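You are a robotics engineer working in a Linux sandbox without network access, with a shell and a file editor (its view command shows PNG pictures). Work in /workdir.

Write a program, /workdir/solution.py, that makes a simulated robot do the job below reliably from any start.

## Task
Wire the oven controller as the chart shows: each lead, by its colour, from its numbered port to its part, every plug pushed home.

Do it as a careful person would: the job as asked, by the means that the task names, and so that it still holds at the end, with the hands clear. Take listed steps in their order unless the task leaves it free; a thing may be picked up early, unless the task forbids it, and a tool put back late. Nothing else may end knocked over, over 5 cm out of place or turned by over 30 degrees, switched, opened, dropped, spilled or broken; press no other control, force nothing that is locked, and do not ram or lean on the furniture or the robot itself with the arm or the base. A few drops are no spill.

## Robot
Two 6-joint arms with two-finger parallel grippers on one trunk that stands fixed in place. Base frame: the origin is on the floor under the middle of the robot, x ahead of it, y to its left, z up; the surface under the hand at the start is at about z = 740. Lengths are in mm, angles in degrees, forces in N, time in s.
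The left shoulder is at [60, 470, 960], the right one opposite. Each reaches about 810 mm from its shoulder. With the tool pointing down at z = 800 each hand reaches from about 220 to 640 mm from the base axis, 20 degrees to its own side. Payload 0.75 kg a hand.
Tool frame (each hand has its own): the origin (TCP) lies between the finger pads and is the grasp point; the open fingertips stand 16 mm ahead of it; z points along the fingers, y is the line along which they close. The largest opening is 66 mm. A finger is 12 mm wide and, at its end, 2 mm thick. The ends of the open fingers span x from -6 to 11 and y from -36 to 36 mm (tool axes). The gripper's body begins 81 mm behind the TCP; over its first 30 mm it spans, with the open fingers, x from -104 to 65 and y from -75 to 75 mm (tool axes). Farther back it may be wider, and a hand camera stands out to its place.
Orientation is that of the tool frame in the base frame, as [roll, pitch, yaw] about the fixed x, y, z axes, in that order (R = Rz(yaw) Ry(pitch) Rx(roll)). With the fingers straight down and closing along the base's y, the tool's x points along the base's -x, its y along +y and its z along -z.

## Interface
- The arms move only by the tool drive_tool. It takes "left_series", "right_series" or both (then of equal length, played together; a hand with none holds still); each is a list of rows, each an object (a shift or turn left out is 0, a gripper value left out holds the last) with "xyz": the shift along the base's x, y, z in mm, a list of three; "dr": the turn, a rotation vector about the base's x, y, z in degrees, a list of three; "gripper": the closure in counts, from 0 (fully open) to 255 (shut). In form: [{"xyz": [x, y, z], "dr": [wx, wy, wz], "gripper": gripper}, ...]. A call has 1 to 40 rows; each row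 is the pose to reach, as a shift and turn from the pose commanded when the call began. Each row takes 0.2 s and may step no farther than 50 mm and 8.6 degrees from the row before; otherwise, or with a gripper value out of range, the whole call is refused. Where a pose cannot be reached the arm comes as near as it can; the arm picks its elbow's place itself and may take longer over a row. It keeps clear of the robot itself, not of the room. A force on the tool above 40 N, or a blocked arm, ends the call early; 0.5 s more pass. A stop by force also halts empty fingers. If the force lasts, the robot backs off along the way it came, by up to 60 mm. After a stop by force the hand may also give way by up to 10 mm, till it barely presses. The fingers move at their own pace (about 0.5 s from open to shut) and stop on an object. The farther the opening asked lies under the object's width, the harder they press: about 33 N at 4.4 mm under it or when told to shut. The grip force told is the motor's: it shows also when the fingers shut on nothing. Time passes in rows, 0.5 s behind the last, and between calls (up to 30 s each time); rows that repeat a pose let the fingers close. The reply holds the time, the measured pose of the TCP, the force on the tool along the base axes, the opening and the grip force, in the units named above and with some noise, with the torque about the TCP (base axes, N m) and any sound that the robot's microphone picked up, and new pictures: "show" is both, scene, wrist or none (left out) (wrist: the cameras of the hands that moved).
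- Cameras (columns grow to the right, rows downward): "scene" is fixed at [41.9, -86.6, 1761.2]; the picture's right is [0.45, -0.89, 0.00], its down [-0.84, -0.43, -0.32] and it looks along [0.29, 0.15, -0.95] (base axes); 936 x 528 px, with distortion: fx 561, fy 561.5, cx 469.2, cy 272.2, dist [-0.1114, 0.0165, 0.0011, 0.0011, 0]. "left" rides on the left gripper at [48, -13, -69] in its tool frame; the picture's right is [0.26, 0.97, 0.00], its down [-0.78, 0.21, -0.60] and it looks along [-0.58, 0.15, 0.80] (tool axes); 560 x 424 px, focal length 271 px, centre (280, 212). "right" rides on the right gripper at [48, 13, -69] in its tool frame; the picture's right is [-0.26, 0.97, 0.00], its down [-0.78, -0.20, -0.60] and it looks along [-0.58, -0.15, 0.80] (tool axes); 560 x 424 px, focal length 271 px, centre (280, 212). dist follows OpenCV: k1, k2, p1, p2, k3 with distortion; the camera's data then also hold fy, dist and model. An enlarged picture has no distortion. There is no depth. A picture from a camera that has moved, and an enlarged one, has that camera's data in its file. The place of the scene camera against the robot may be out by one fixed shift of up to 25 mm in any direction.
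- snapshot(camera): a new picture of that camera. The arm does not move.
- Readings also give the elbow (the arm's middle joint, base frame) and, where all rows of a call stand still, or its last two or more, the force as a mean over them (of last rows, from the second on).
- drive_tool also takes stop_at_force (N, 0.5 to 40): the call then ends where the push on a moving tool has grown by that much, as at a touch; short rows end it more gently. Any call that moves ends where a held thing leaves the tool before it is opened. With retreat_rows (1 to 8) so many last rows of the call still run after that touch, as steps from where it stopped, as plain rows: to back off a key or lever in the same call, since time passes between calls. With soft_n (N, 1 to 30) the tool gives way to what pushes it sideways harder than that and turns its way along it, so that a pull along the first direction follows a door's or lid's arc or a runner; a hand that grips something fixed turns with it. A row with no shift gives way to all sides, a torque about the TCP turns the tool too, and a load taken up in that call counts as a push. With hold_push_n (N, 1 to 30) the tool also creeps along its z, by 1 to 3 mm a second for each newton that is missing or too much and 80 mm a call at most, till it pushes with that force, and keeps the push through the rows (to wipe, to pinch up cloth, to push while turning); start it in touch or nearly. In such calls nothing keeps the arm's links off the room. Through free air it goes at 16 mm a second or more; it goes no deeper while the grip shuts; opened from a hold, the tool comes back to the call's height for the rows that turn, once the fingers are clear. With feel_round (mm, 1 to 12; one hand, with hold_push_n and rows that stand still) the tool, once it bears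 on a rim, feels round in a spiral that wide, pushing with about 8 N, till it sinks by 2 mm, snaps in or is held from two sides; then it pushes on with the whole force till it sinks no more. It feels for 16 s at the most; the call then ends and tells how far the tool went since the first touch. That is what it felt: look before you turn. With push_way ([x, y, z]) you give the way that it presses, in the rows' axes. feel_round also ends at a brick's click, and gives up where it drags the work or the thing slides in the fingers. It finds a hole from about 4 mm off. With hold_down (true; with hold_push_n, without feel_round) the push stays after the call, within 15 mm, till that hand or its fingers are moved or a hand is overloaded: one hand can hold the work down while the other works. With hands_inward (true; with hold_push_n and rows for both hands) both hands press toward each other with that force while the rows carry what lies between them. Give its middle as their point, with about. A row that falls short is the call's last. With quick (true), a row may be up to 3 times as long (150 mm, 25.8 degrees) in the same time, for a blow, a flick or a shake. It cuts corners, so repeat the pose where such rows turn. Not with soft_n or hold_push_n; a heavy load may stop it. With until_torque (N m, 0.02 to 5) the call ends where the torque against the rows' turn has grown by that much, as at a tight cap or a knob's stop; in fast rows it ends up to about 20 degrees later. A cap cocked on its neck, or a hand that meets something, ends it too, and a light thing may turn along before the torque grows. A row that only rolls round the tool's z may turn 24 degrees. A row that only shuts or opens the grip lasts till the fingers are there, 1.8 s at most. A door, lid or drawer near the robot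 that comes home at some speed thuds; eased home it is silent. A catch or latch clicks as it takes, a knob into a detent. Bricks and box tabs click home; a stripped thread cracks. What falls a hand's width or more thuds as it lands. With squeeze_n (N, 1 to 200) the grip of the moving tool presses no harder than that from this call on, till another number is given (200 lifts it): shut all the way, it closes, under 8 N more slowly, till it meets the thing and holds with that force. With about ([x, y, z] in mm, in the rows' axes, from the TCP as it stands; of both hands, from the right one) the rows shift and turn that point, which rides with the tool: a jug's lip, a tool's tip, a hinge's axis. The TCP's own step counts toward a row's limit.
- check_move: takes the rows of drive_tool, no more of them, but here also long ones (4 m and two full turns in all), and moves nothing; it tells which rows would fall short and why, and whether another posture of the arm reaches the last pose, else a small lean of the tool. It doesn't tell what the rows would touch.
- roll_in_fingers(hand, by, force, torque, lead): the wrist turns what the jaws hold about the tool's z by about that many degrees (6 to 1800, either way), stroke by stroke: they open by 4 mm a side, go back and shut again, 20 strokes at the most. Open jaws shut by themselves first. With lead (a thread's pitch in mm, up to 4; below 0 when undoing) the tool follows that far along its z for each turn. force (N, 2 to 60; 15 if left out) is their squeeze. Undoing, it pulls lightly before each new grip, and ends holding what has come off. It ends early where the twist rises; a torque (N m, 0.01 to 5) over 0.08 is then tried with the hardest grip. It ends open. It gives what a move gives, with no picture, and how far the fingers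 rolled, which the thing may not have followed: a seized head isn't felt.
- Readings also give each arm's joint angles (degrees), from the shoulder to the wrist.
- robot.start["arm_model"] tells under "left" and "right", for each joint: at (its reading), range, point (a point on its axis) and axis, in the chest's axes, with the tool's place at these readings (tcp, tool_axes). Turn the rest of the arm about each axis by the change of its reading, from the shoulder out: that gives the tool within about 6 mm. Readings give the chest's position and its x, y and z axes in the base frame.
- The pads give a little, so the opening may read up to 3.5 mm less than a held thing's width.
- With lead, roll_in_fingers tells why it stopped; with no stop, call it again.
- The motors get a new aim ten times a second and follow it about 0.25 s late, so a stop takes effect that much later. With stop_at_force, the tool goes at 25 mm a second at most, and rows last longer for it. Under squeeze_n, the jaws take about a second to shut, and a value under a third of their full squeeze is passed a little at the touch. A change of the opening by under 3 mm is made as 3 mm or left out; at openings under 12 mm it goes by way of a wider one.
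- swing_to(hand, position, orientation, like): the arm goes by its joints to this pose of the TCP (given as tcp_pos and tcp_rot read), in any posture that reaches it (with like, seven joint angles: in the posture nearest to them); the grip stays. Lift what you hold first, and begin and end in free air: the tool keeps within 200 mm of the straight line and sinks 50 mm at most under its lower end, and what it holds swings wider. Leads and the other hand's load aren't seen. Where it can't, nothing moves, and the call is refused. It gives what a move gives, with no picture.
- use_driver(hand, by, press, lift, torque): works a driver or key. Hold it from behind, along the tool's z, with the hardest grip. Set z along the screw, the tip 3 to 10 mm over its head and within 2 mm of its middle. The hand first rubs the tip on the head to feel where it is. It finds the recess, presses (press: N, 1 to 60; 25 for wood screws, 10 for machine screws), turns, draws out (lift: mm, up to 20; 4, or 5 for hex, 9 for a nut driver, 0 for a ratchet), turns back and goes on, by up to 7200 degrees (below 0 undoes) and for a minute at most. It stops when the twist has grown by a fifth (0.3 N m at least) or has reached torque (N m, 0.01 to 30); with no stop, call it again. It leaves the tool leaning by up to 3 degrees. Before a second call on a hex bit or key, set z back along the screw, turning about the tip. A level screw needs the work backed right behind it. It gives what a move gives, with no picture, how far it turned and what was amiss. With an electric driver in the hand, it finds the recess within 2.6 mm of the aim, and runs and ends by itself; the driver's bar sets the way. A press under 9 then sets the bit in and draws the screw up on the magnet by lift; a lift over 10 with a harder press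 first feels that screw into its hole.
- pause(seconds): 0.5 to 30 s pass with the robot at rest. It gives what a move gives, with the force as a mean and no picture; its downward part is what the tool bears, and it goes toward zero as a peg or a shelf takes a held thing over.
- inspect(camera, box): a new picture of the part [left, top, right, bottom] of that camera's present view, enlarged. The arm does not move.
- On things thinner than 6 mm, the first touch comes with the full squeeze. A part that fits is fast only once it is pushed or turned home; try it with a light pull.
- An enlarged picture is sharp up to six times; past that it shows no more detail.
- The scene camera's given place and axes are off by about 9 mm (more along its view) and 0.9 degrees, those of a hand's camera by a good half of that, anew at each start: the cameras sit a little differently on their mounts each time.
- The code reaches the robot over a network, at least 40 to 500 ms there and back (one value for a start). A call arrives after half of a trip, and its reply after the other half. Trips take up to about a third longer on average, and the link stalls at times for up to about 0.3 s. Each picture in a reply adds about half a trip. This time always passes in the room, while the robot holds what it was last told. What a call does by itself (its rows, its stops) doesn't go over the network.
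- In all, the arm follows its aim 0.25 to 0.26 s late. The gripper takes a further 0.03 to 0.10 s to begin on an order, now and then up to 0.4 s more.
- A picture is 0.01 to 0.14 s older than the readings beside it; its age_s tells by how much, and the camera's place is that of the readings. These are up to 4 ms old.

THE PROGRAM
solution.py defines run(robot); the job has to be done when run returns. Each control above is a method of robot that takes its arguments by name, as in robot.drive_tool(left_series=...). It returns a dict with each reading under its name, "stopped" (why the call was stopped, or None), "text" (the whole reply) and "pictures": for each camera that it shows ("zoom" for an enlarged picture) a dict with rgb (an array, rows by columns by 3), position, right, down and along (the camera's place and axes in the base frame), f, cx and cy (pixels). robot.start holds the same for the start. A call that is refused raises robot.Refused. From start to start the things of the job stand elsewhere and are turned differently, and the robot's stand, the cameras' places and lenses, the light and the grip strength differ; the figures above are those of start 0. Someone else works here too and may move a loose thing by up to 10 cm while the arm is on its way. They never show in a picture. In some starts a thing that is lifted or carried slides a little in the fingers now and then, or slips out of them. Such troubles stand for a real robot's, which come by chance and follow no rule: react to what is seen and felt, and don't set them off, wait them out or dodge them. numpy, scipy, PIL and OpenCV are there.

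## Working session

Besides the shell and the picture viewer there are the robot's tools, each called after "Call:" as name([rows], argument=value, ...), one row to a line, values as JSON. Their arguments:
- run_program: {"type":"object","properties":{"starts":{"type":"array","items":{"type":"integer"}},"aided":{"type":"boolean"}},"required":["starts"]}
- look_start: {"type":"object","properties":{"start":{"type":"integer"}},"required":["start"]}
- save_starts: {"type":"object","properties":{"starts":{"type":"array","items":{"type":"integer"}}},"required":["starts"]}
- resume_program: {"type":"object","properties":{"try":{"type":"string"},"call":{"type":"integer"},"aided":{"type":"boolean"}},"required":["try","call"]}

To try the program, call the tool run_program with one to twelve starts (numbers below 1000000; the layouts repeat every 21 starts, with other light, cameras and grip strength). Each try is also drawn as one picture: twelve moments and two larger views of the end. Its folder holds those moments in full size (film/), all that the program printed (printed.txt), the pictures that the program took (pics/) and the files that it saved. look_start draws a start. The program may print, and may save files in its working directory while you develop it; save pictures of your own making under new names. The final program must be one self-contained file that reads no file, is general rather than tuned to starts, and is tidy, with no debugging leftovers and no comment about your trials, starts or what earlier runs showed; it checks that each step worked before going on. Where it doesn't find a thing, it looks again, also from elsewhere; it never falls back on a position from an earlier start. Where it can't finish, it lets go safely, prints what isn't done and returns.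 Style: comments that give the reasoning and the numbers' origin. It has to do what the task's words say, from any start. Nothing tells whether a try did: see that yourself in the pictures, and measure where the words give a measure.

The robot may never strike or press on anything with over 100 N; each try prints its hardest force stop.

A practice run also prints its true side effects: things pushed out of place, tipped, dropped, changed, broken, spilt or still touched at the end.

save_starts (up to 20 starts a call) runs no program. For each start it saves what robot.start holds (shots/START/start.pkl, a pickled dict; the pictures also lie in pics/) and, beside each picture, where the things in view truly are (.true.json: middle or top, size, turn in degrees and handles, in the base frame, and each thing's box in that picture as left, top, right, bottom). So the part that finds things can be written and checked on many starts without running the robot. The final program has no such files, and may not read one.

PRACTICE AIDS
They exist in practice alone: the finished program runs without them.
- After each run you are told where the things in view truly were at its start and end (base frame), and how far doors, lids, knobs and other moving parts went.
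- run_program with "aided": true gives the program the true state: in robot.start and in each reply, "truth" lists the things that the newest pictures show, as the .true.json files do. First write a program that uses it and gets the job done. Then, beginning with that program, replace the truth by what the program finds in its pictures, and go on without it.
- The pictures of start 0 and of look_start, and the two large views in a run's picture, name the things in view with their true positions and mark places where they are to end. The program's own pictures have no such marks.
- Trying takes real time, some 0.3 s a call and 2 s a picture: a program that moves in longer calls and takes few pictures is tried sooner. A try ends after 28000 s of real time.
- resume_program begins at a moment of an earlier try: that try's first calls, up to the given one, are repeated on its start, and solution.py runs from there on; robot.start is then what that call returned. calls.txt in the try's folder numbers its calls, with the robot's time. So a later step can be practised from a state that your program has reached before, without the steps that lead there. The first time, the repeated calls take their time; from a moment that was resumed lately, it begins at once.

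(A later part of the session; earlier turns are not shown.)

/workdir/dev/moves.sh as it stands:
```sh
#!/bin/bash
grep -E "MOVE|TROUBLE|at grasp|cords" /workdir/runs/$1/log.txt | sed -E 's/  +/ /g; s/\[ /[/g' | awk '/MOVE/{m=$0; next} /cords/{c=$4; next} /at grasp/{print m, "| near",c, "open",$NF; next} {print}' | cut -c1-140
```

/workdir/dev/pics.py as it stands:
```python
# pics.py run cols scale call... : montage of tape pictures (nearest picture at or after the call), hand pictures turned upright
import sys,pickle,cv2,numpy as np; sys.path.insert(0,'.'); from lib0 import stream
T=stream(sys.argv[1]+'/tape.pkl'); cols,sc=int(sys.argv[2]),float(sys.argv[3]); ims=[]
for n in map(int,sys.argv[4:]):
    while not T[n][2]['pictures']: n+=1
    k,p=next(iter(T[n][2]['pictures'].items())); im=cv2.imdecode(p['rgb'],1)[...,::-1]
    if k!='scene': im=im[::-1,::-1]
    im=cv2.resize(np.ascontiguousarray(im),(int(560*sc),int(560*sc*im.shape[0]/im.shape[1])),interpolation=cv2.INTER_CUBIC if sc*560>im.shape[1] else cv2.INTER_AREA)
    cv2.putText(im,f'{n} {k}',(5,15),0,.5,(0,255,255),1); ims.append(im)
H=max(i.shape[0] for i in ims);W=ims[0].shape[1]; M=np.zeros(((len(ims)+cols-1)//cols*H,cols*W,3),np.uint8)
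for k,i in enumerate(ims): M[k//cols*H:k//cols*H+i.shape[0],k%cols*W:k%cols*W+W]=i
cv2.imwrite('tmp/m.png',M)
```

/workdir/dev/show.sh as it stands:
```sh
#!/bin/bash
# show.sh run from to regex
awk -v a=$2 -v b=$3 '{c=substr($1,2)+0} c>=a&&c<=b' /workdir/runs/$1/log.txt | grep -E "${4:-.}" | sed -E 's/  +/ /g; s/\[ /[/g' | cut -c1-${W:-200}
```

```bash
cd /workdir && python3 dev/pics.py runs/022_start61 3 1.0 115 144 173 268 300 355 449 467 505 657 694 979 && cat src/d_arms.py
```

```text
# ---------------------------------------------------------------- the arms

TURNING = [0, 1, 3, 4, 5, 6]  # the third of the seven joint readings is fixed


class Kinematics:
    """The arm as robot.start describes it, in the base frame."""

    def __init__(self, model, chest):
        self.rest = np.array(model["at"])[TURNING]
        self.points = carry(chest, model["point"])[TURNING]
        self.axes = unit(np.array(model["axis"])[TURNING]) @ chest[:3, :3].T
        self.tool = chest @ frame(np.transpose(model["tool_axes"]), model["tcp"])
        self.shoulder = self.points[1]
        chain = [self.shoulder, self.points[2], self.points[4], self.tool[:3, 3]]
        self.upper, self.fore, self.hand = np.linalg.norm(np.diff(chain, axis=0), axis=1)

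    def forward(self, joints):
        """The tool's pose, and its change for a degree of each joint."""
        T, axes, points = np.eye(4), [], []
        for axis, point, R in zip(self.axes, self.points, turn(self.axes * (joints - self.rest)[:, None])):
            axes.append(T[:3, :3] @ axis)
            points.append(carry(T, point))
            link = pose(point - R @ point)
            link[:3, :3] = R
            T = T @ link
        T = T @ self.tool
        return T, np.vstack([np.transpose(axes), np.radians(np.cross(axes, T[:3, 3] - points)).T])

    def inverse(self, goal, joints):
        """The joint angles for goal, in the posture of the given ones."""
        for _ in range(40):
            T, slopes = self.forward(joints)
            step = np.linalg.solve(slopes.T @ slopes + 1e-3 * np.eye(6), slopes.T @ gap(goal, T))
            joints = joints + step / max(1, np.abs(step).max() / 15)
            if np.abs(step).max() < 1e-3:
                break
        return joints

    def strain(self, T):
        """For one pose or many: 0 where it is easy, about 1 near the limits,
        infinite past them. A stretched arm reads much friction as force, and a
        straight wrist has to spin for every small move."""
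        closing, fingers = T[..., :3, 1], T[..., :3, 2]
        wrist = T[..., :3, 3] - self.hand * fingers - self.shoulder
        reach = np.linalg.norm(wrist, axis=-1)
        slack, out = self.upper + self.fore - reach, unit(wrist * [1, 1, 0])
        cosine = (reach ** 2 + self.fore ** 2 - self.upper ** 2) / (2 * reach * self.fore)
        rise = (np.arcsin(wrist[..., 2] / reach) - np.arccos(np.clip(cosine, -1, 1)))[..., None]
        forearm, under = np.cos(rise) * out + np.sin(rise) * Z, np.sin(rise) * out - np.cos(rise) * Z
        bend = np.degrees(np.arccos(np.clip((forearm * fingers).sum(-1), -1, 1)))
        # The hand must not lean past the forearm, nor roll by over 162 of its 175 degrees.
        roll = (unit(np.cross(forearm, fingers)) * closing).sum(-1)
        wound = ((under * fingers).sum(-1) < -0.03) | (roll < np.cos(np.radians(162)))
        # Low down, the robot keeps the hand's body off its own stand (limits from check_move).
        stand = np.where(T[..., 2, 3] < 850, T[..., 0, 3] - 245 - 85 * fingers[..., 0] - 90 * fingers[..., 1] ** 2, np.inf)
        strain = sum((np.maximum(0, easy - margin) / scale) ** 2
                     for margin, easy, scale in ((slack, 110, 75), (bend, 24, 12), (stand, 18, 14)))
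        return np.where((slack < 22) | (reach < 170) | (bend < 14) | (stand < 3) | wound, np.inf, strain)


class Calibration:
    """A Kalman filter for where the board stands and what the readings are off by.
    For each arm it holds six steady offsets of the joints, six small ones that hold only
    near the posture of the last picture (sag and play), and a small error of the arm's seat."""

    STEADY = np.array([1.5, 1.5, 1.5, 3.0, 3.0, 3.0])  # degrees; the hand is off by 2 to 6
    LOCAL = np.array([0.05, 0.07, 0.1, 0.1, 0.1, 0.1])  # this and the next are fitted to some 400 pictures
    SEAT = np.array([0.25, 0.25, 0.25, 3.0, 3.0, 3.0])

    def __init__(self, place, heading):
        self.state = np.r_[heading, place, np.zeros(36)]
        # The scene camera places the board to about 25 mm; the table's height is given.
        spread = np.r_[2.0, 25, 25, 3, np.tile(np.r_[self.STEADY, self.LOCAL, self.SEAT], 2)]
        self.covariance = np.diag(spread ** 2)
        self.posture = {}

    @staticmethod
    def slots(side):
        first = 4 if side == "left" else 22
        return [slice(start, start + 6) for start in range(first, first + 18, 6)]

    def board(self, side):
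        """The board's pose in the base frame, as this arm has it."""
        return nudge(pose(self.state[1:4], self.state[0]), self.state[self.slots(side)[2]])

    def memory(self, side, joints):
        return np.exp(-np.linalg.norm(joints - self.posture.get(side, joints)) / 50)

    def offsets(self, side, joints):
        steady, local, _ = self.slots(side)
        return self.state[steady] + self.memory(side, joints) * self.state[local]

    def predict(self, arm):
        """The camera's pose on the board, its slopes to the state, and its covariance."""
        steady, local, seat = self.slots(arm.side)
        kept = max(self.memory(arm.side, arm.joints) - 0.01, 0)
        self.posture[arm.side] = arm.joints
        self.state[local] *= kept
        self.covariance[local] *= kept
        self.covariance[:, local] *= kept
        self.covariance[local, local] += np.diag((1 - kept ** 2) * self.LOCAL ** 2)
        camera = arm.camera()
        slopes = np.zeros((6, len(self.state)))
        for k in np.r_[:4, steady, seat]:
            self.state[k] += 0.01
            slopes[:, k] = gap(arm.camera(), camera) / 0.01
            self.state[k] -= 0.01
        slopes[:, local] = slopes[:, steady]
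        return camera, slopes, slopes @ self.covariance @ slopes.T + np.diag(np.repeat([0.03, 0.2], 3) ** 2)

    def update(self, slopes, prior, fit):
        gain = self.covariance @ slopes.T @ np.linalg.inv(prior)
        self.state += gain @ fit.x
        self.covariance -= gain @ (prior - fit.covariance) @ gain.T


class Play:
    """How far each joint trails its command. Friction holds a joint until the
    command is half a band ahead of the band's middle, which gravity shifts. Both
    are learnt from every free move, by a Kalman filter for each joint."""

    HALF = np.array([0.17, 1.2, 0.45, 0.17, 0.19, 0.2])  # degrees, from moves to and fro
    SAG = np.array([0, 0.31, 0, 0, 0, 0])  # the shoulder's, in degrees for each mm that a degree lifts the elbow
    SCATTER = np.array([0.10, 0.13, 0.15, 0.3, 0.2, 0.35])  # what this model leaves unexplained

    def __init__(self):
        self.state = np.c_[np.zeros(6), self.HALF]
        self.covariance = np.array([np.diag([1.0, 0.2 * half]) ** 2 for half in self.HALF])

    @staticmethod
    def ways(step):
        """Each joint's direction; one that is as good as there rests inside its band."""
        return np.clip(step / 0.06, -1, 1)

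    def sag(self, slopes):
        return self.SAG * (slopes[5, 1] - slopes[5, 2])

    def lead(self, ways, slopes):
        return self.sag(slopes) + self.state[:, 0] + ways * self.state[:, 1]

    def doubt(self):
        self.covariance[:, 0, 0] += 0.5 ** 2

    def learn(self, ways, lags, travel):
        self.covariance[:, 0, 0] += 0.04 ** 2 + (0.015 * travel) ** 2
        self.covariance[:, 1, 1] += (0.002 * travel * self.HALF) ** 2
        for j in np.flatnonzero(np.abs(ways) > 0.5):
            slopes = np.array([1, ways[j]])
            spread = self.covariance[j] @ slopes
            gain = spread / (slopes @ spread + self.SCATTER[j] ** 2)
            bound = 3 * np.sqrt(slopes @ spread + self.SCATTER[j] ** 2)  # more is a tug, not friction
            self.state[j] += gain * np.clip(lags[j] - slopes @ self.state[j], -bound, bound)
            self.covariance[j] -= np.outer(gain, spread)
```

View /workdir/tmp/m.png

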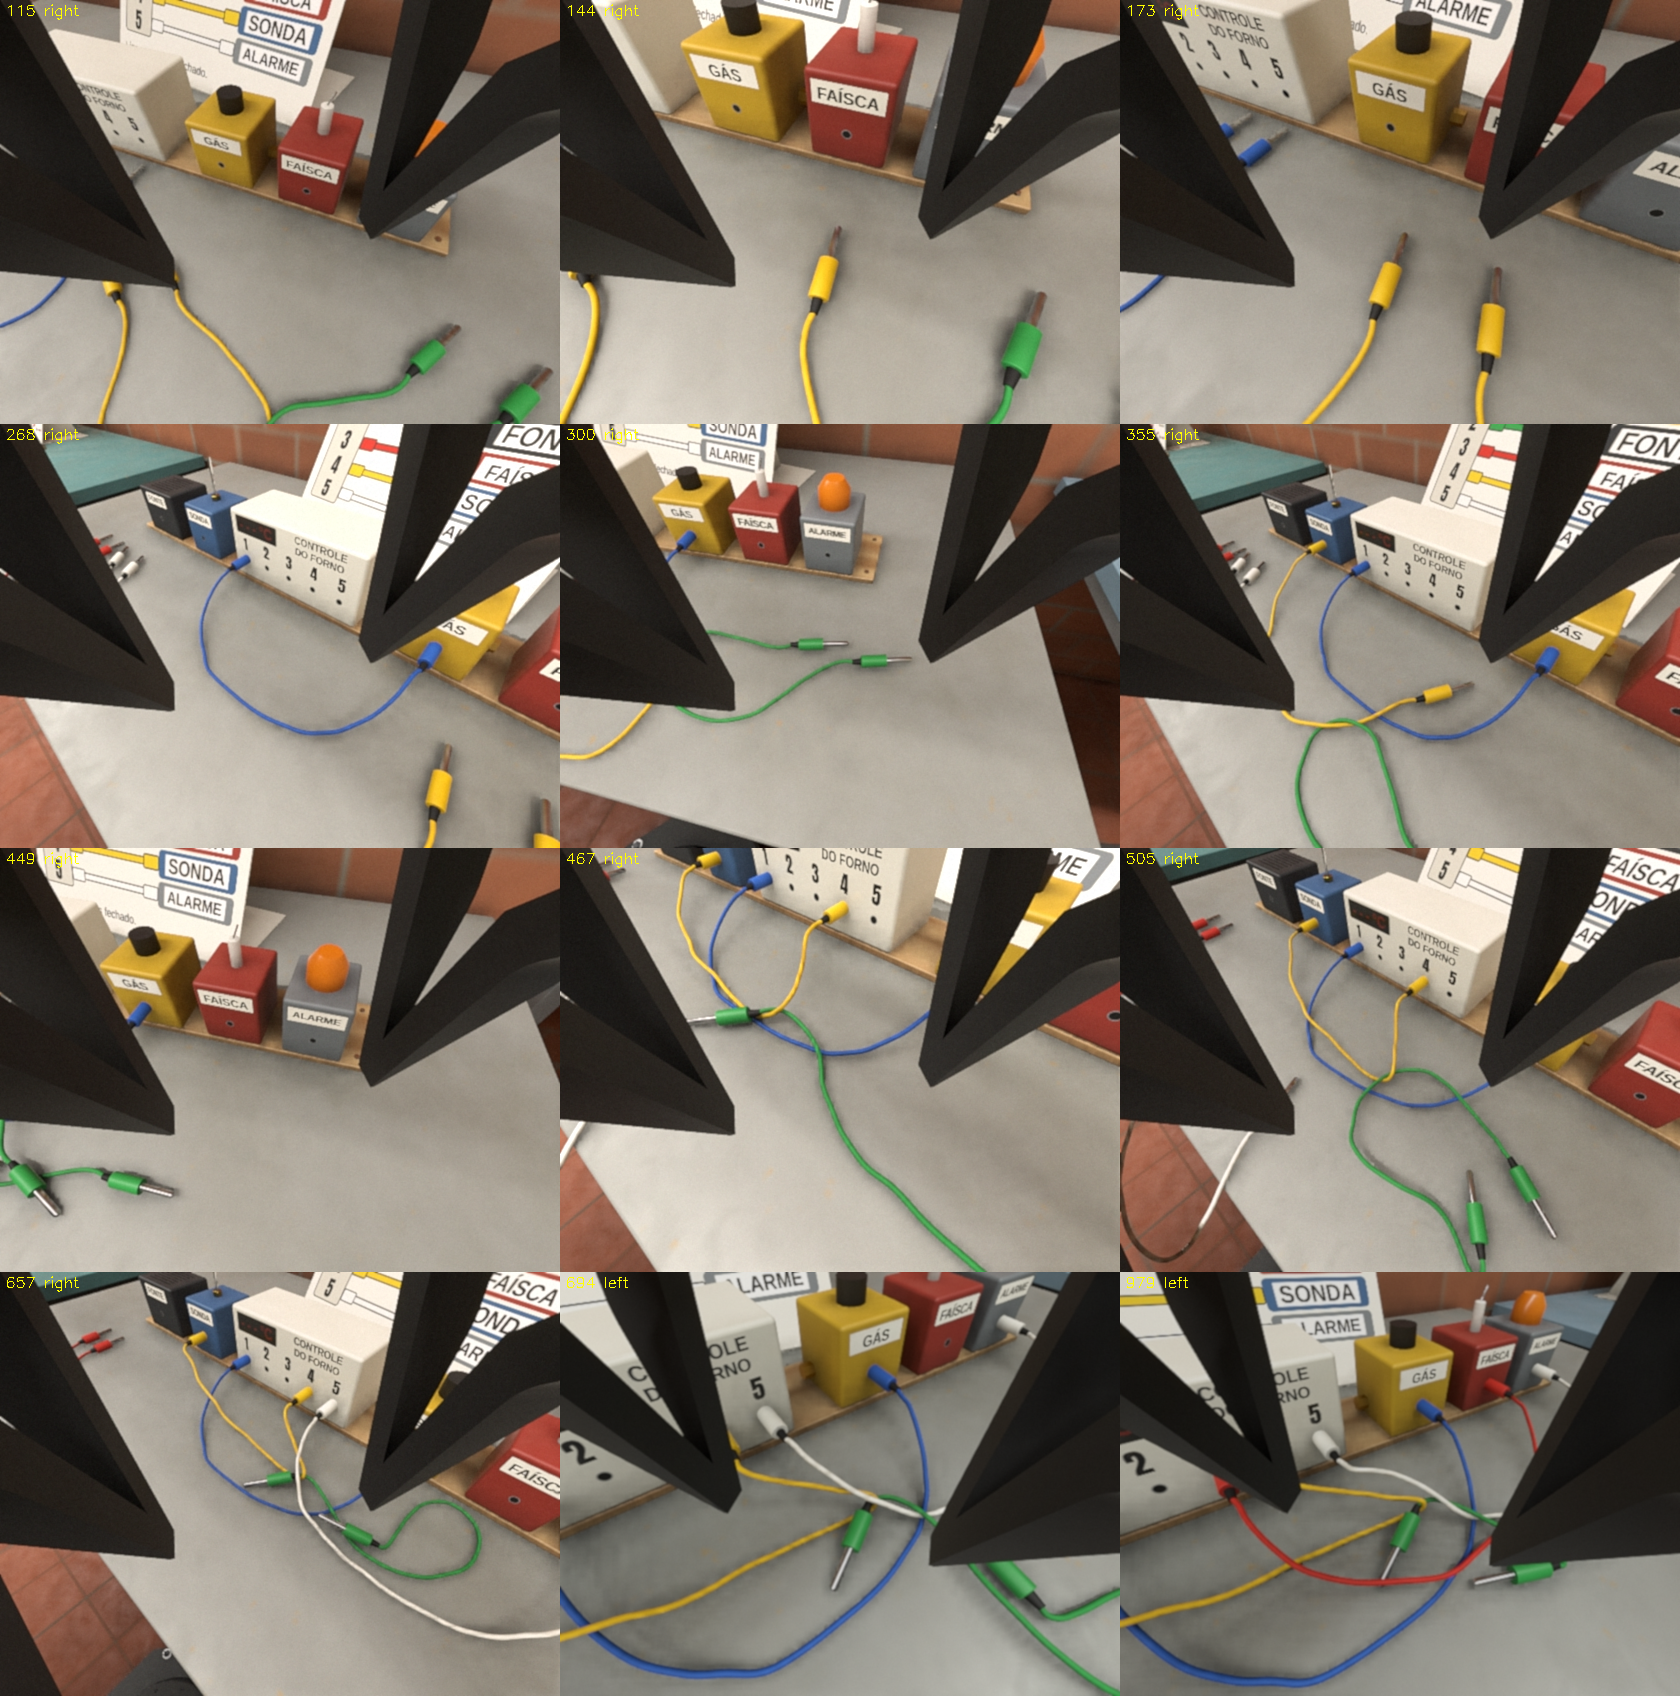

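```bash
cd /workdir && for s in 54 56 59; do echo == $s; dev/moves.sh 022_start$s | cut -c1-125; done; W=170 dev/show.sh 022_start61 702 708 "miss"
```

```text
== 54
[18 23s] MOVE green [-93.03 -361.78 -31.73] right (0, 0) [-112. -612. 0.] 5.86 (-1, 549) | near False open 12.7
[37 49s] MOVE green [-112.16 -585.74 -48.59] right (0, 0) [-192. -612. 0.] 11.57 (-1, 549) | near False open 12.7
[52 72s] MOVE green [-46.58 -313.11 24.24] right (20, 0) [-112. -564. -25.] 8.55 (-1, 549) | near True open 12.4
[88 113s] MOVE yellow [-61.28 -282.59 60.95] right (15, 0) [-112. -468. 25.] 6.32 (-1, 445) | near True open 12.4
[122 152s] MOVE yellow [-71.29 -217.59 59.47] right (0, 0) [-232. -444. -25.] 6.96 (-1, 445) | near True open 12.7
[161 199s] MOVE white [-82.1 120.23 -5.56] left (8, 0) [-112. 228. 0.] 6.48 (1, 130) | near False open 12.4
[176 219s] MOVE white [-86.04 71.76 -23.24] left (8, 0) [-112. 132. 0.] 3.51 (1, 130) | near False open 12.4
[194 245s] MOVE blue [-149.25 -200.48 68.5 ] right (15, 0) [-152. 12. 0.] 8.63 None | near True open 12.7
[233 290s] MOVE blue [-62.56 -271.79 -16.69] right (25, 0) GAS 5.22 None | near True open 12.7
[283 347s] MOVE blue [-160.4 3.94 45.47] left (25, 0) port 1 3.01 None | near False open 12.7
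[321 394s] MOVE white [-111.1 131.73 -0.68] left (30, 0) [-112. -108. 0.] 13.14 None | near False open 12.4
[336 417s] MOVE white [-108.69 211.19 65.99] left (0, 0) [-192. 36. 25.] 11.49 None | near False open 12.4
[353 447s] MOVE white [-116.92 -111.26 -20.91] right (0, 0) [-112. -276. 0.] 8.22 None | near False open 12.4
[374 474s] MOVE yellow [-134.75 -355.35 -74.14] right (0, 0) [-112. -516. 0.] 6.81 (-1, 445) | near True open 12.7
[412 518s] MOVE yellow [-109.26 -515.05 -31.36] right (0, 0) [-112. -612. 0.] 6.15 (-1, 549) | near False open 12.4
[431 542s] MOVE yellow [-149.69 -214.44 175.02] right (0, 0) [-112. -564. 0.] 3.53 (-1, 549) | near True open 12.7
[501 619s] MOVE yellow [-114.16 -462.92 -40.47] right (0, 0) [-152. -612. 0.] 7.88 (-1, 549) | near False open 12.4
[518 643s] MOVE green [-144.69 -410.81 -102.08] right (0, 0) [-192. -564. -25.] 9.64 (-1, 445) | near True open 12.7
[572 705s] MOVE green [-148. -177.08 153.78] right (0, 0) [-112. -468. 0.] 12.76 (-1, 580) | near True open 12.7
[618 760s] MOVE green [-98.71 -430.13 -37.9 ] right (0, 0) [-112. -612. 0.] 7.94 (-1, 549) | near False open 12.7
[641 789s] MOVE red [-123.66 349.55 6.11] left (0, 0) [-112. 516. 0.] 5.56 (1, 464) | near False open 12.4
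[657 809s] MOVE red [-114.49 304.75 -40.77] left (0, 0) [-112. 468. 0.] 3.33 (1, 464) | near False open 12.4
[679 838s] MOVE white [-64.6 -285.9 -36.86] right (20, 0) [-132. -36. 25.] 14.03 (1, 360) | near False open 12.4
[697 864s] MOVE yellow [-141.96 -269.67 -151.92] right (0, 180) [-112. 36. 0.] 14.19 None | near True open 12.7
[743 928s] MOVE yellow [-85.82 -221.4 -105.16] right (15, 180) [-172. -276. -25.] 9.05 None | near True open 12.7
[775 971s] MOVE yellow [-170.07 -283.35 -78.27] right (30, 0) port 4 6.38 None | near False open 12.4
[817 1028s] TROUBLE the yellow plug is not under the hand
[823 1038s] TROUBLE the yellow plug is not under the hand
[825 1042s] MOVE yellow [-77.08 2.68 15.09] left (20, 0) SONDA 3.02 None | near False open 12.7
[868 1096s] MOVE white [-209.97 22.72 84.78] right (20, 0) [-192. -300. -25.] 8.36 None | near False open 12.4
[884 1122s] MOVE white [-158.07 47.27 103.75] right (30, 0) port 5 5.78 None | near False open 12.4
[922 1169s] MOVE white [-194.82 -300.12 -100.3 ] right (20, 0) ALARME 2.8 None | near False open 12.7
[960 1220s] MOVE green [-98.87 -158.47 -70.39] left (30, 0) port 2 8.97 None | near True open 12.7
[1015 1282s] MOVE green [-102.36 48.52 -110.31] left (25, 0) FONTE 2.7 None | near True open 12.4
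[1074 1349s] MOVE red [-112.45 469.2 13.35] left (0, 0) [-112. 228. 0.] 17.32 None | near False open 12.4
[1091 1372s] MOVE red [-108.45 507.5 55.66] left (0, 0) [-172. 300. 25.] 14.57 None | near False open 12.4
[1108 1397s] MOVE red [-115.94 225.9 -2.41] left (8, 0) [-212. -36. 0.] 10.82 None | near False open 12.4
[1123 1420s] MOVE red [-176.46 278.5 60.86] left (30, 0) port 3 10.11 None | near False open 12.2
[1163 1474s] MOVE red [-215.14 -42.31 -74.53] right (20, 0) FAISCA 3.17 None | near False open 12.4
== 56
[16 20s] MOVE green [-72.34 -348.88 -11.95] right (8, 0) [-112. -492. 25.] 6.18 (-1, 445) | near False open 12.5
[31 43s] MOVE green [-56.74 -300.03 15.07] right (20, 0) [-112. -444. -25.] 4.88 (-1, 445) | near True open 12.5
[66 86s] MOVE red [-132.64 252.76 27.56] left (0, 0) [-112. 396. 0.] 5.66 (1, 339) | near False open 12.5
[81 107s] MOVE red [-98.9 211.55 -17.77] left (0, 0) [-112. 348. 25.] 3.5 (1, 339) | near False open 12.5
[99 132s] MOVE white [-57.97 158.54 -25.39] left (8, 0) [-112. 276. 0.] 6.28 (1, 235) | near False open 12.5
[116 155s] MOVE white [-87.52 100.6 -40.92] left (15, 0) [-112. 228. 0.] 6.49 (1, 235) | near False open 12.5
[136 184s] MOVE yellow [-105.92 -225.45 42.37] right (0, 0) [-112. -348. 0.] 6.58 (-1, 245) | near True open 12.5
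[166 221s] MOVE yellow [-112.84 -159.59 44.41] right (8, 0) [-112. -252. 0.] 3.59 (-1, 245) | near False open 12.5
[181 242s] MOVE blue [-131.23 -51.92 -5.49] right (25, 0) GAS 5.44 None | near False open 12.5
[218 291s] MOVE blue [-120.76 -7.6 53.88] left (25, 0) port 1 5.02 None | near False open 12.5
[257 344s] MOVE yellow [-108.47 -348.15 -1.89] right (0, 0) [-152. -300. 0.] 13.42 None | near False open 12.5
[274 369s] MOVE yellow [-112.43 -254.13 9.12] right (15, 0) [-232. 12. 0.] 11.85 None | near False open 12.5
[291 395s] MOVE yellow [-114.42 -301.77 -29.19] right (30, 0) port 4 8.34 None | near False open 12.5
[339 452s] MOVE green [-128.2 -382.44 -81.33] right (0, 0) [-112. -540. 0.] 7.24 (-1, 445) | near False open 12.5
[356 480s] MOVE green [-192.03 -373.1 -111.65] right (0, 0) [-152. -444. 25.] 5.38 (-1, 445) | near False open 12.5
[384 543s] MOVE yellow [-207.77 -114.59 81.46] right (30, 0) [-212. 132. 25.] 6.84 None | near True open 12.5
[424 594s] MOVE yellow [-213.95 132.63 47.69] left (25, 0) SONDA 2.5 None | near False open 12.5
[464 646s] MOVE white [-111.19 228.91 4.34] left (30, 0) [-212. -60. -25.] 17.42 None | near False open 12.5
[482 674s] MOVE green [-202.33 -269.56 -48.34] right (0, 0) [-112. -468. 0.] 9.2 (-1, 445) | near False open 12.5
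[505 706s] MOVE red [-123.23 384.57 55.51] left (0, 0) [-112. 516. 0.] 5.56 (1, 464) | near True open 12.5
[540 749s] MOVE red [-126.19 483.16 46.25] left (0, 0) [-152. 540. 25.] 9.13 (1, 464) | near False open 12.5
[557 772s] MOVE red [-99.1 290.9 28.8] left (0, 0) [-112. 468. 0.] 4.28 (1, 464) | near True open 9.4
[567 786s] TROUBLE the fingers closed to 9.4 mm, not on the red barrel
[571 792s] MOVE red [-92.25 288.37 24.81] left (8, 0) [-112. 468. 25.] 4.36 (1, 464) | near True open 12.5
[609 838s] MOVE white [-125.53 349.99 69.51] left (0, 0) [-192. 396. -25.] 9.48 (1, 360) | near True open 12.5
[644 885s] MOVE white [-128.69 20.83 -66.5 ] left (15, 0) [-132. 372. 25.] 7.08 (1, 360) | near True open 12.5
[688 940s] MOVE green [-105.16 -378.21 -30.66] right (0, 0) [-212. -132. -25.] 14.11 None | near False open 12.5
[713 980s] TROUBLE the green plug is not under the hand
[729 1017s] TROUBLE the green plug is not under the hand
[735 1033s] MOVE green [-106.48 -90.93 -110.2 ] left (25, 0) [-112. 108. 0.] 13.69 None | near True open 0.0
[745 1048s] TROUBLE the fingers closed to 0.0 mm, not on the green barrel
[757 1079s] MOVE green [-133.79 -75.45 -137.27] left (20, 0) [-112. 108. 0.] 14.38 None | near True open 12.5
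[796 1140s] MOVE green [-148.8 35.28 -46.74] left (15, 0) [-232. 156. 0.] 11.81 None | near True open 12.5
[835 1194s] MOVE green [-216.44 -7.76 -41.71] left (25, 0) port 2 7.66 None | near True open 12.5
[891 1257s] MOVE green [-234.62 137.54 -73.02] left (20, 0) FONTE 3.14 None | near False open 12.9
[934 1311s] MOVE white [-129.46 371.87 30.52] left (8, 0) [-112. 108. 0.] 21.1 None | near True open 12.5
[971 1358s] MOVE white [-189.26 389.75 26.41] left (0, 0) [-232. 156. 0.] 16.88 None | near False open 12.5
[986 1381s] MOVE white [-116.79 108.62 17.85] left (30, 0) [-212. -132. -25.] 13.4 None | near True open 12.5
[1023 1428s] MOVE white [-232.46 150.57 7.7 ] left (30, 0) [-112. -84. -25.] 10.37 None | near True open 12.9
[1062 1478s] MOVE white [-117.9 -78.48 -57.02] right (25, 0) port 5 8.39 None | near False open 12.9
[1099 1527s] MOVE white [-212.21 -145.79 -50.56] right (20, 0) ALARME 2.72 None | near False open 12.5
[1142 1583s] MOVE red [-105.77 474.82 68.2 ] left (8, 0) [-112. 228. 25.] 17.27 None | near True open 12.5
[1178 1631s] MOVE red [-167.05 491.87 64.97] left (8, 0) [-192. 300. 25.] 14.85 None | near False open 12.5
[1196 1659s] MOVE red [-112.48 227.63 4.8 ] left (30, 0) [-232. -36. 0.] 11.94 None | near True open 12.5
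[1237 1709s] MOVE red [-203.57 261.84 54.81] left (30, 0) port 3 9.03 None | near False open 12.5
[1274 1760s] MOVE red [-224.13 -48.06 -70.47] right (20, 0) FAISCA 3.39 None | near False open 12.5
== 59
[20 27s] MOVE green [-63.89 -376.3 28.55] right (8, 0) [-112. -612. 0.] 5.83 (-1, 549) | near False open 12.5
[35 49s] MOVE green [-87.63 -337.77 53.37] right (0, 0) [-112. -564. -25.] 3.86 (-1, 549) | near True open 12.5
[69 93s] MOVE yellow [-73.9 -206.97 -24.39] right (8, 0) [-112. -468. 25.] 6.58 (-1, 445) | near False open 12.5
[88 124s] MOVE yellow [-110.31 -461.67 -27.08] right (0, 0) [-112. -516. -25.] 9.84 (-1, 445) | near False open 12.5
[104 147s] MOVE yellow [-43.79 -160.06 54.2 ] right (20, 0) [-112. -444. -25.] 4.89 (-1, 445) | near True open 12.2
[143 197s] MOVE white [-88.4 136.07 -14.2 ] left (8, 0) [-172. 204. -25.] 9.12 (1, 130) | near False open 12.5
[158 217s] MOVE red [-75.75 267.21 21.07] left (0, 0) [-112. 348. 0.] 6.53 (1, 257) | near True open 12.5
[189 255s] MOVE red [-55.21 222.19 4.82] left (20, 0) [-112. 276. 0.] 3.74 (1, 257) | near False open 12.5
[206 278s] MOVE white [-103.8 87.9 -19.51] left (8, 0) [-112. 156. 0.] 4.46 (1, 130) | near False open 12.5
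[227 311s] MOVE blue [-121.58 -93.72 71.88] right (20, 0) [-192. 36. 0.] 7.92 None | near True open 12.5
[262 360s] MOVE blue [-194.47 31.24 33.25] left (25, 0) port 1 5.04 None | near False open 12.5
[305 416s] MOVE blue [-48.59 -161.74 -11.26] right (25, 0) GAS 2.5 None | near True open 12.5
[358 483s] MOVE white [-112.72 154.3 5.95] left (0, 0) [-212. -108. 25.] 12.82 None | near False open 12.5
[375 510s] MOVE white [-154.47 204.85 46.17] left (30, 0) [-112. -60. 0.] 9.9 None | near True open 12.5
[413 563s] MOVE white [-208.89 -112. -24.78] right (20, 0) ALARME 7.4 None | near True open 12.5
[478 638s] MOVE white [-83.84 -56.46 42.27] right (25, 0) port 5 2.78 None | near False open 12.8
[528 703s] MOVE red [-140.06 46.33 99.86] right (30, 0) [-192. -204. 0.] 10.16 None | near True open 12.5
[568 754s] MOVE yellow [-177.98 -372.96 -59.84] right (0, 0) [-152. -468. 25.] 10.05 (-1, 350) | near False open 12.5
[586 783s] MOVE yellow [-78.82 -286.22 -62.95] right (30, 0) [-152. -396. -25.] 6.09 (-1, 350) | near False open 12.2
[603 814s] MOVE yellow [-178.66 -323.3 -32.14] right (15, 180) [-232. -348. -25.] 8.63 (-1, 350) | near False open 12.5
[622 853s] MOVE red [-222.37 82.55 116.49] right (30, 0) port 3 8.62 None | near True open 12.2
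[679 923s] MOVE red [-233.57 -182.44 72.88] right (20, 0) FAISCA 3.58 None | near False open 12.8
[722 977s] MOVE yellow [-124.23 -371.74 -113.87] right (0, 0) [-232. -180. 0.] 16.76 None | near False open 12.5
[740 1009s] MOVE yellow [-143.69 -403.3 -163.04] right (0, 180) [-192. -300. 0.] 13.42 None | near True open 12.5
[774 1059s] MOVE yellow [-227.38 -209.39 -56.19] right (8, 0) [-212. 12. 0.] 10.17 None | near False open 12.5
[791 1091s] MOVE yellow [-189.63 -56.88 -43.77] left (25, 0) [-112. 12. -25.] 10.92 None | near True open 12.2
[825 1136s] MOVE yellow [-125.98 -222.13 -11.26] right (30, 0) port 4 7.72 None | near True open 12.8
[846 1165s] TROUBLE the right hand was held back
[848 1167s] MOVE yellow [-138.56 -222.26 -9.04] right (25, 0) port 4 8.01 None | near True open 12.5
[866 1192s] TROUBLE the right hand was held back
[868 1194s] MOVE yellow [-151.21 -227.29 -7.35] right (30, 0) port 4 8.22 None | near True open 12.5
[931 1273s] TROUBLE the yellow plug is not under the hand
[937 1280s] TROUBLE the yellow plug is not under the hand
[942 1291s] MOVE green [-113.43 -562.71 -29.2 ] right (0, 0) [-212. -300. 0.] 21.86 None | near False open 12.5
[959 1318s] MOVE green [-128.96 -591.56 -45.79] right (0, 0) [-172. -396. 0.] 19.81 None | near False open 12.5
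[975 1340s] MOVE green [-210.51 -315.53 35.13] right (0, 0) [-212. -60. 25.] 17.31 None | near False open 12.5
[992 1366s] MOVE green [-166.15 -388.29 -54.71] right (0, 0) [-212. -156. -25.] 13.71 None | near False open 12.5
[1009 1397s] MOVE green [-219.14 -61.28 15.24] left (8, 0) [-112. 132. 0.] 11.5 None | near True open 12.5
[1045 1442s] MOVE green [-204.44 -149.11 -74.36] left (30, 0) port 2 6.01 None | near True open 12.2
[1100 1508s] MOVE green [-112.65 132.67 15.19] left (25, 0) FONTE 2.67 None | near False open 12.5
[1141 1558s] TROUBLE the yellow plug is not under the hand
[1143 1560s] MOVE yellow [-108.57 -69.11 -67.07] left (30, 0) SONDA 3.14 None | near True open 12.5
[703 1072s] miss [1.81 0.61 1.74 8.88 16.98 -7.28]
[704 1073s] miss [0.39 0.12 0.1 -0.09 1.29 -8.89]
[705 1074s] miss [0.43 0.04 0.17 0.86 0.8 -4.54]
[706 1075s] miss [0.95 0.35 0.33 -0.06 2.38 -7.34]
[707 1076s] miss [1.51 0.78 0.27 -0.92 3.35 -19.03]
[708 1078s] miss [5.39 3.67 3.01 17.03 -7.29 21.2 ]
```

```bash
cd /workdir && for s in 54 56 59 60 63 68 70; do echo == $s; grep -B6 "TROUBLE" runs/022_start$s/log.txt | grep -E "hover|TROUBLE|miss|barrel" | cut -c1-150 | grep -B1 TROUBLE | grep -v "^--"; done; python3 dev/pics.py runs/022_start54 2 1.0 815 817 821 823; cp tmp/m.png tmp/m1.png; python3 dev/pics.py runs/022_start56 2 1.0 711 713 735 737;  cp tmp/m.png tmp/m2.png; python3 dev/pics.py runs/022_start59 2 1.0 825 848 929 931; cp tmp/m.png tmp/m3.png; python3 -c "
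import cv2,numpy as np
cv2.imwrite('tmp/m.png',np.vstack([np.hstack([i[:424],i[424:]]) for i in [cv2.imread(f'tmp/m{k}.png') for k in (1,2,3)]]))"
```

```text
== 54
[817 1028s]    miss [ 0.25  0.11  0.15  1.16 -0.11 -4.54]
[817 1028s] TROUBLE the yellow plug is not under the hand
[823 1038s]    miss [ 0.45  0.45 -0.07  0.19  1.58 -3.43]
[823 1038s] TROUBLE the yellow plug is not under the hand
== 56
[567 786s]    miss [ 0.59  1.09 -0.16 -5.8   2.89 -5.98]
[567 786s] TROUBLE the fingers closed to 9.4 mm, not on the red barrel
[713 980s]    miss [ 0.87  0.26 -0.24 -0.51 -0.36 -7.3 ]
[713 980s] TROUBLE the green plug is not under the hand
[729 1017s]    miss [-0.38 -0.42 -0.36  2.22 -2.5   4.76]
[729 1017s] TROUBLE the green plug is not under the hand
[745 1048s]    miss [ 0.28 -0.1  -0.24 -2.29 -3.56 -1.66]
[745 1048s] TROUBLE the fingers closed to 0.0 mm, not on the green barrel
== 59
[845 1165s]    miss [ 0.64  0.88 -0.27 -0.65  2.75 -3.24]
[846 1165s] TROUBLE the right hand was held back
[865 1192s]    miss [ 1.03  0.73 -0.44 -0.37  3.24  0.42]
[866 1192s] TROUBLE the right hand was held back
[931 1273s]    miss [-0.74 -0.36 -0.41 -0.15 -4.49  3.69]
[931 1273s] TROUBLE the yellow plug is not under the hand
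[937 1280s]    miss [-0.17  0.14 -0.44 -1.15 -0.49 -0.94]
[937 1280s] TROUBLE the yellow plug is not under the hand
[1141 1558s]    miss [ 0.2   0.02 -0.15 -0.66 -1.88 -0.33]
[1141 1558s] TROUBLE the yellow plug is not under the hand
== 60
[771 977s]    miss [-0.68 -0.63 -0.22  2.86 -2.35  3.88]
[771 977s] TROUBLE the fingers closed to 0.0 mm, not on the yellow barrel
[779 986s]    miss [-0.1  -0.07  0.14  0.7   0.51 -1.04]
[779 986s] TROUBLE the yellow plug is not under the hand
== 63
[609 760s]    miss [-0.79 -0.21  0.38  2.3   1.34  1.78]
[610 760s] TROUBLE the left hand was held back
== 68
[836 1137s] TROUBLE the green plug does not sit well in the fingers
== 70
[304 447s]    miss [ 0.17  0.98  0.58 -1.58  1.37 -1.02]
[305 447s] TROUBLE the white plug does not sit well in the fingers
```

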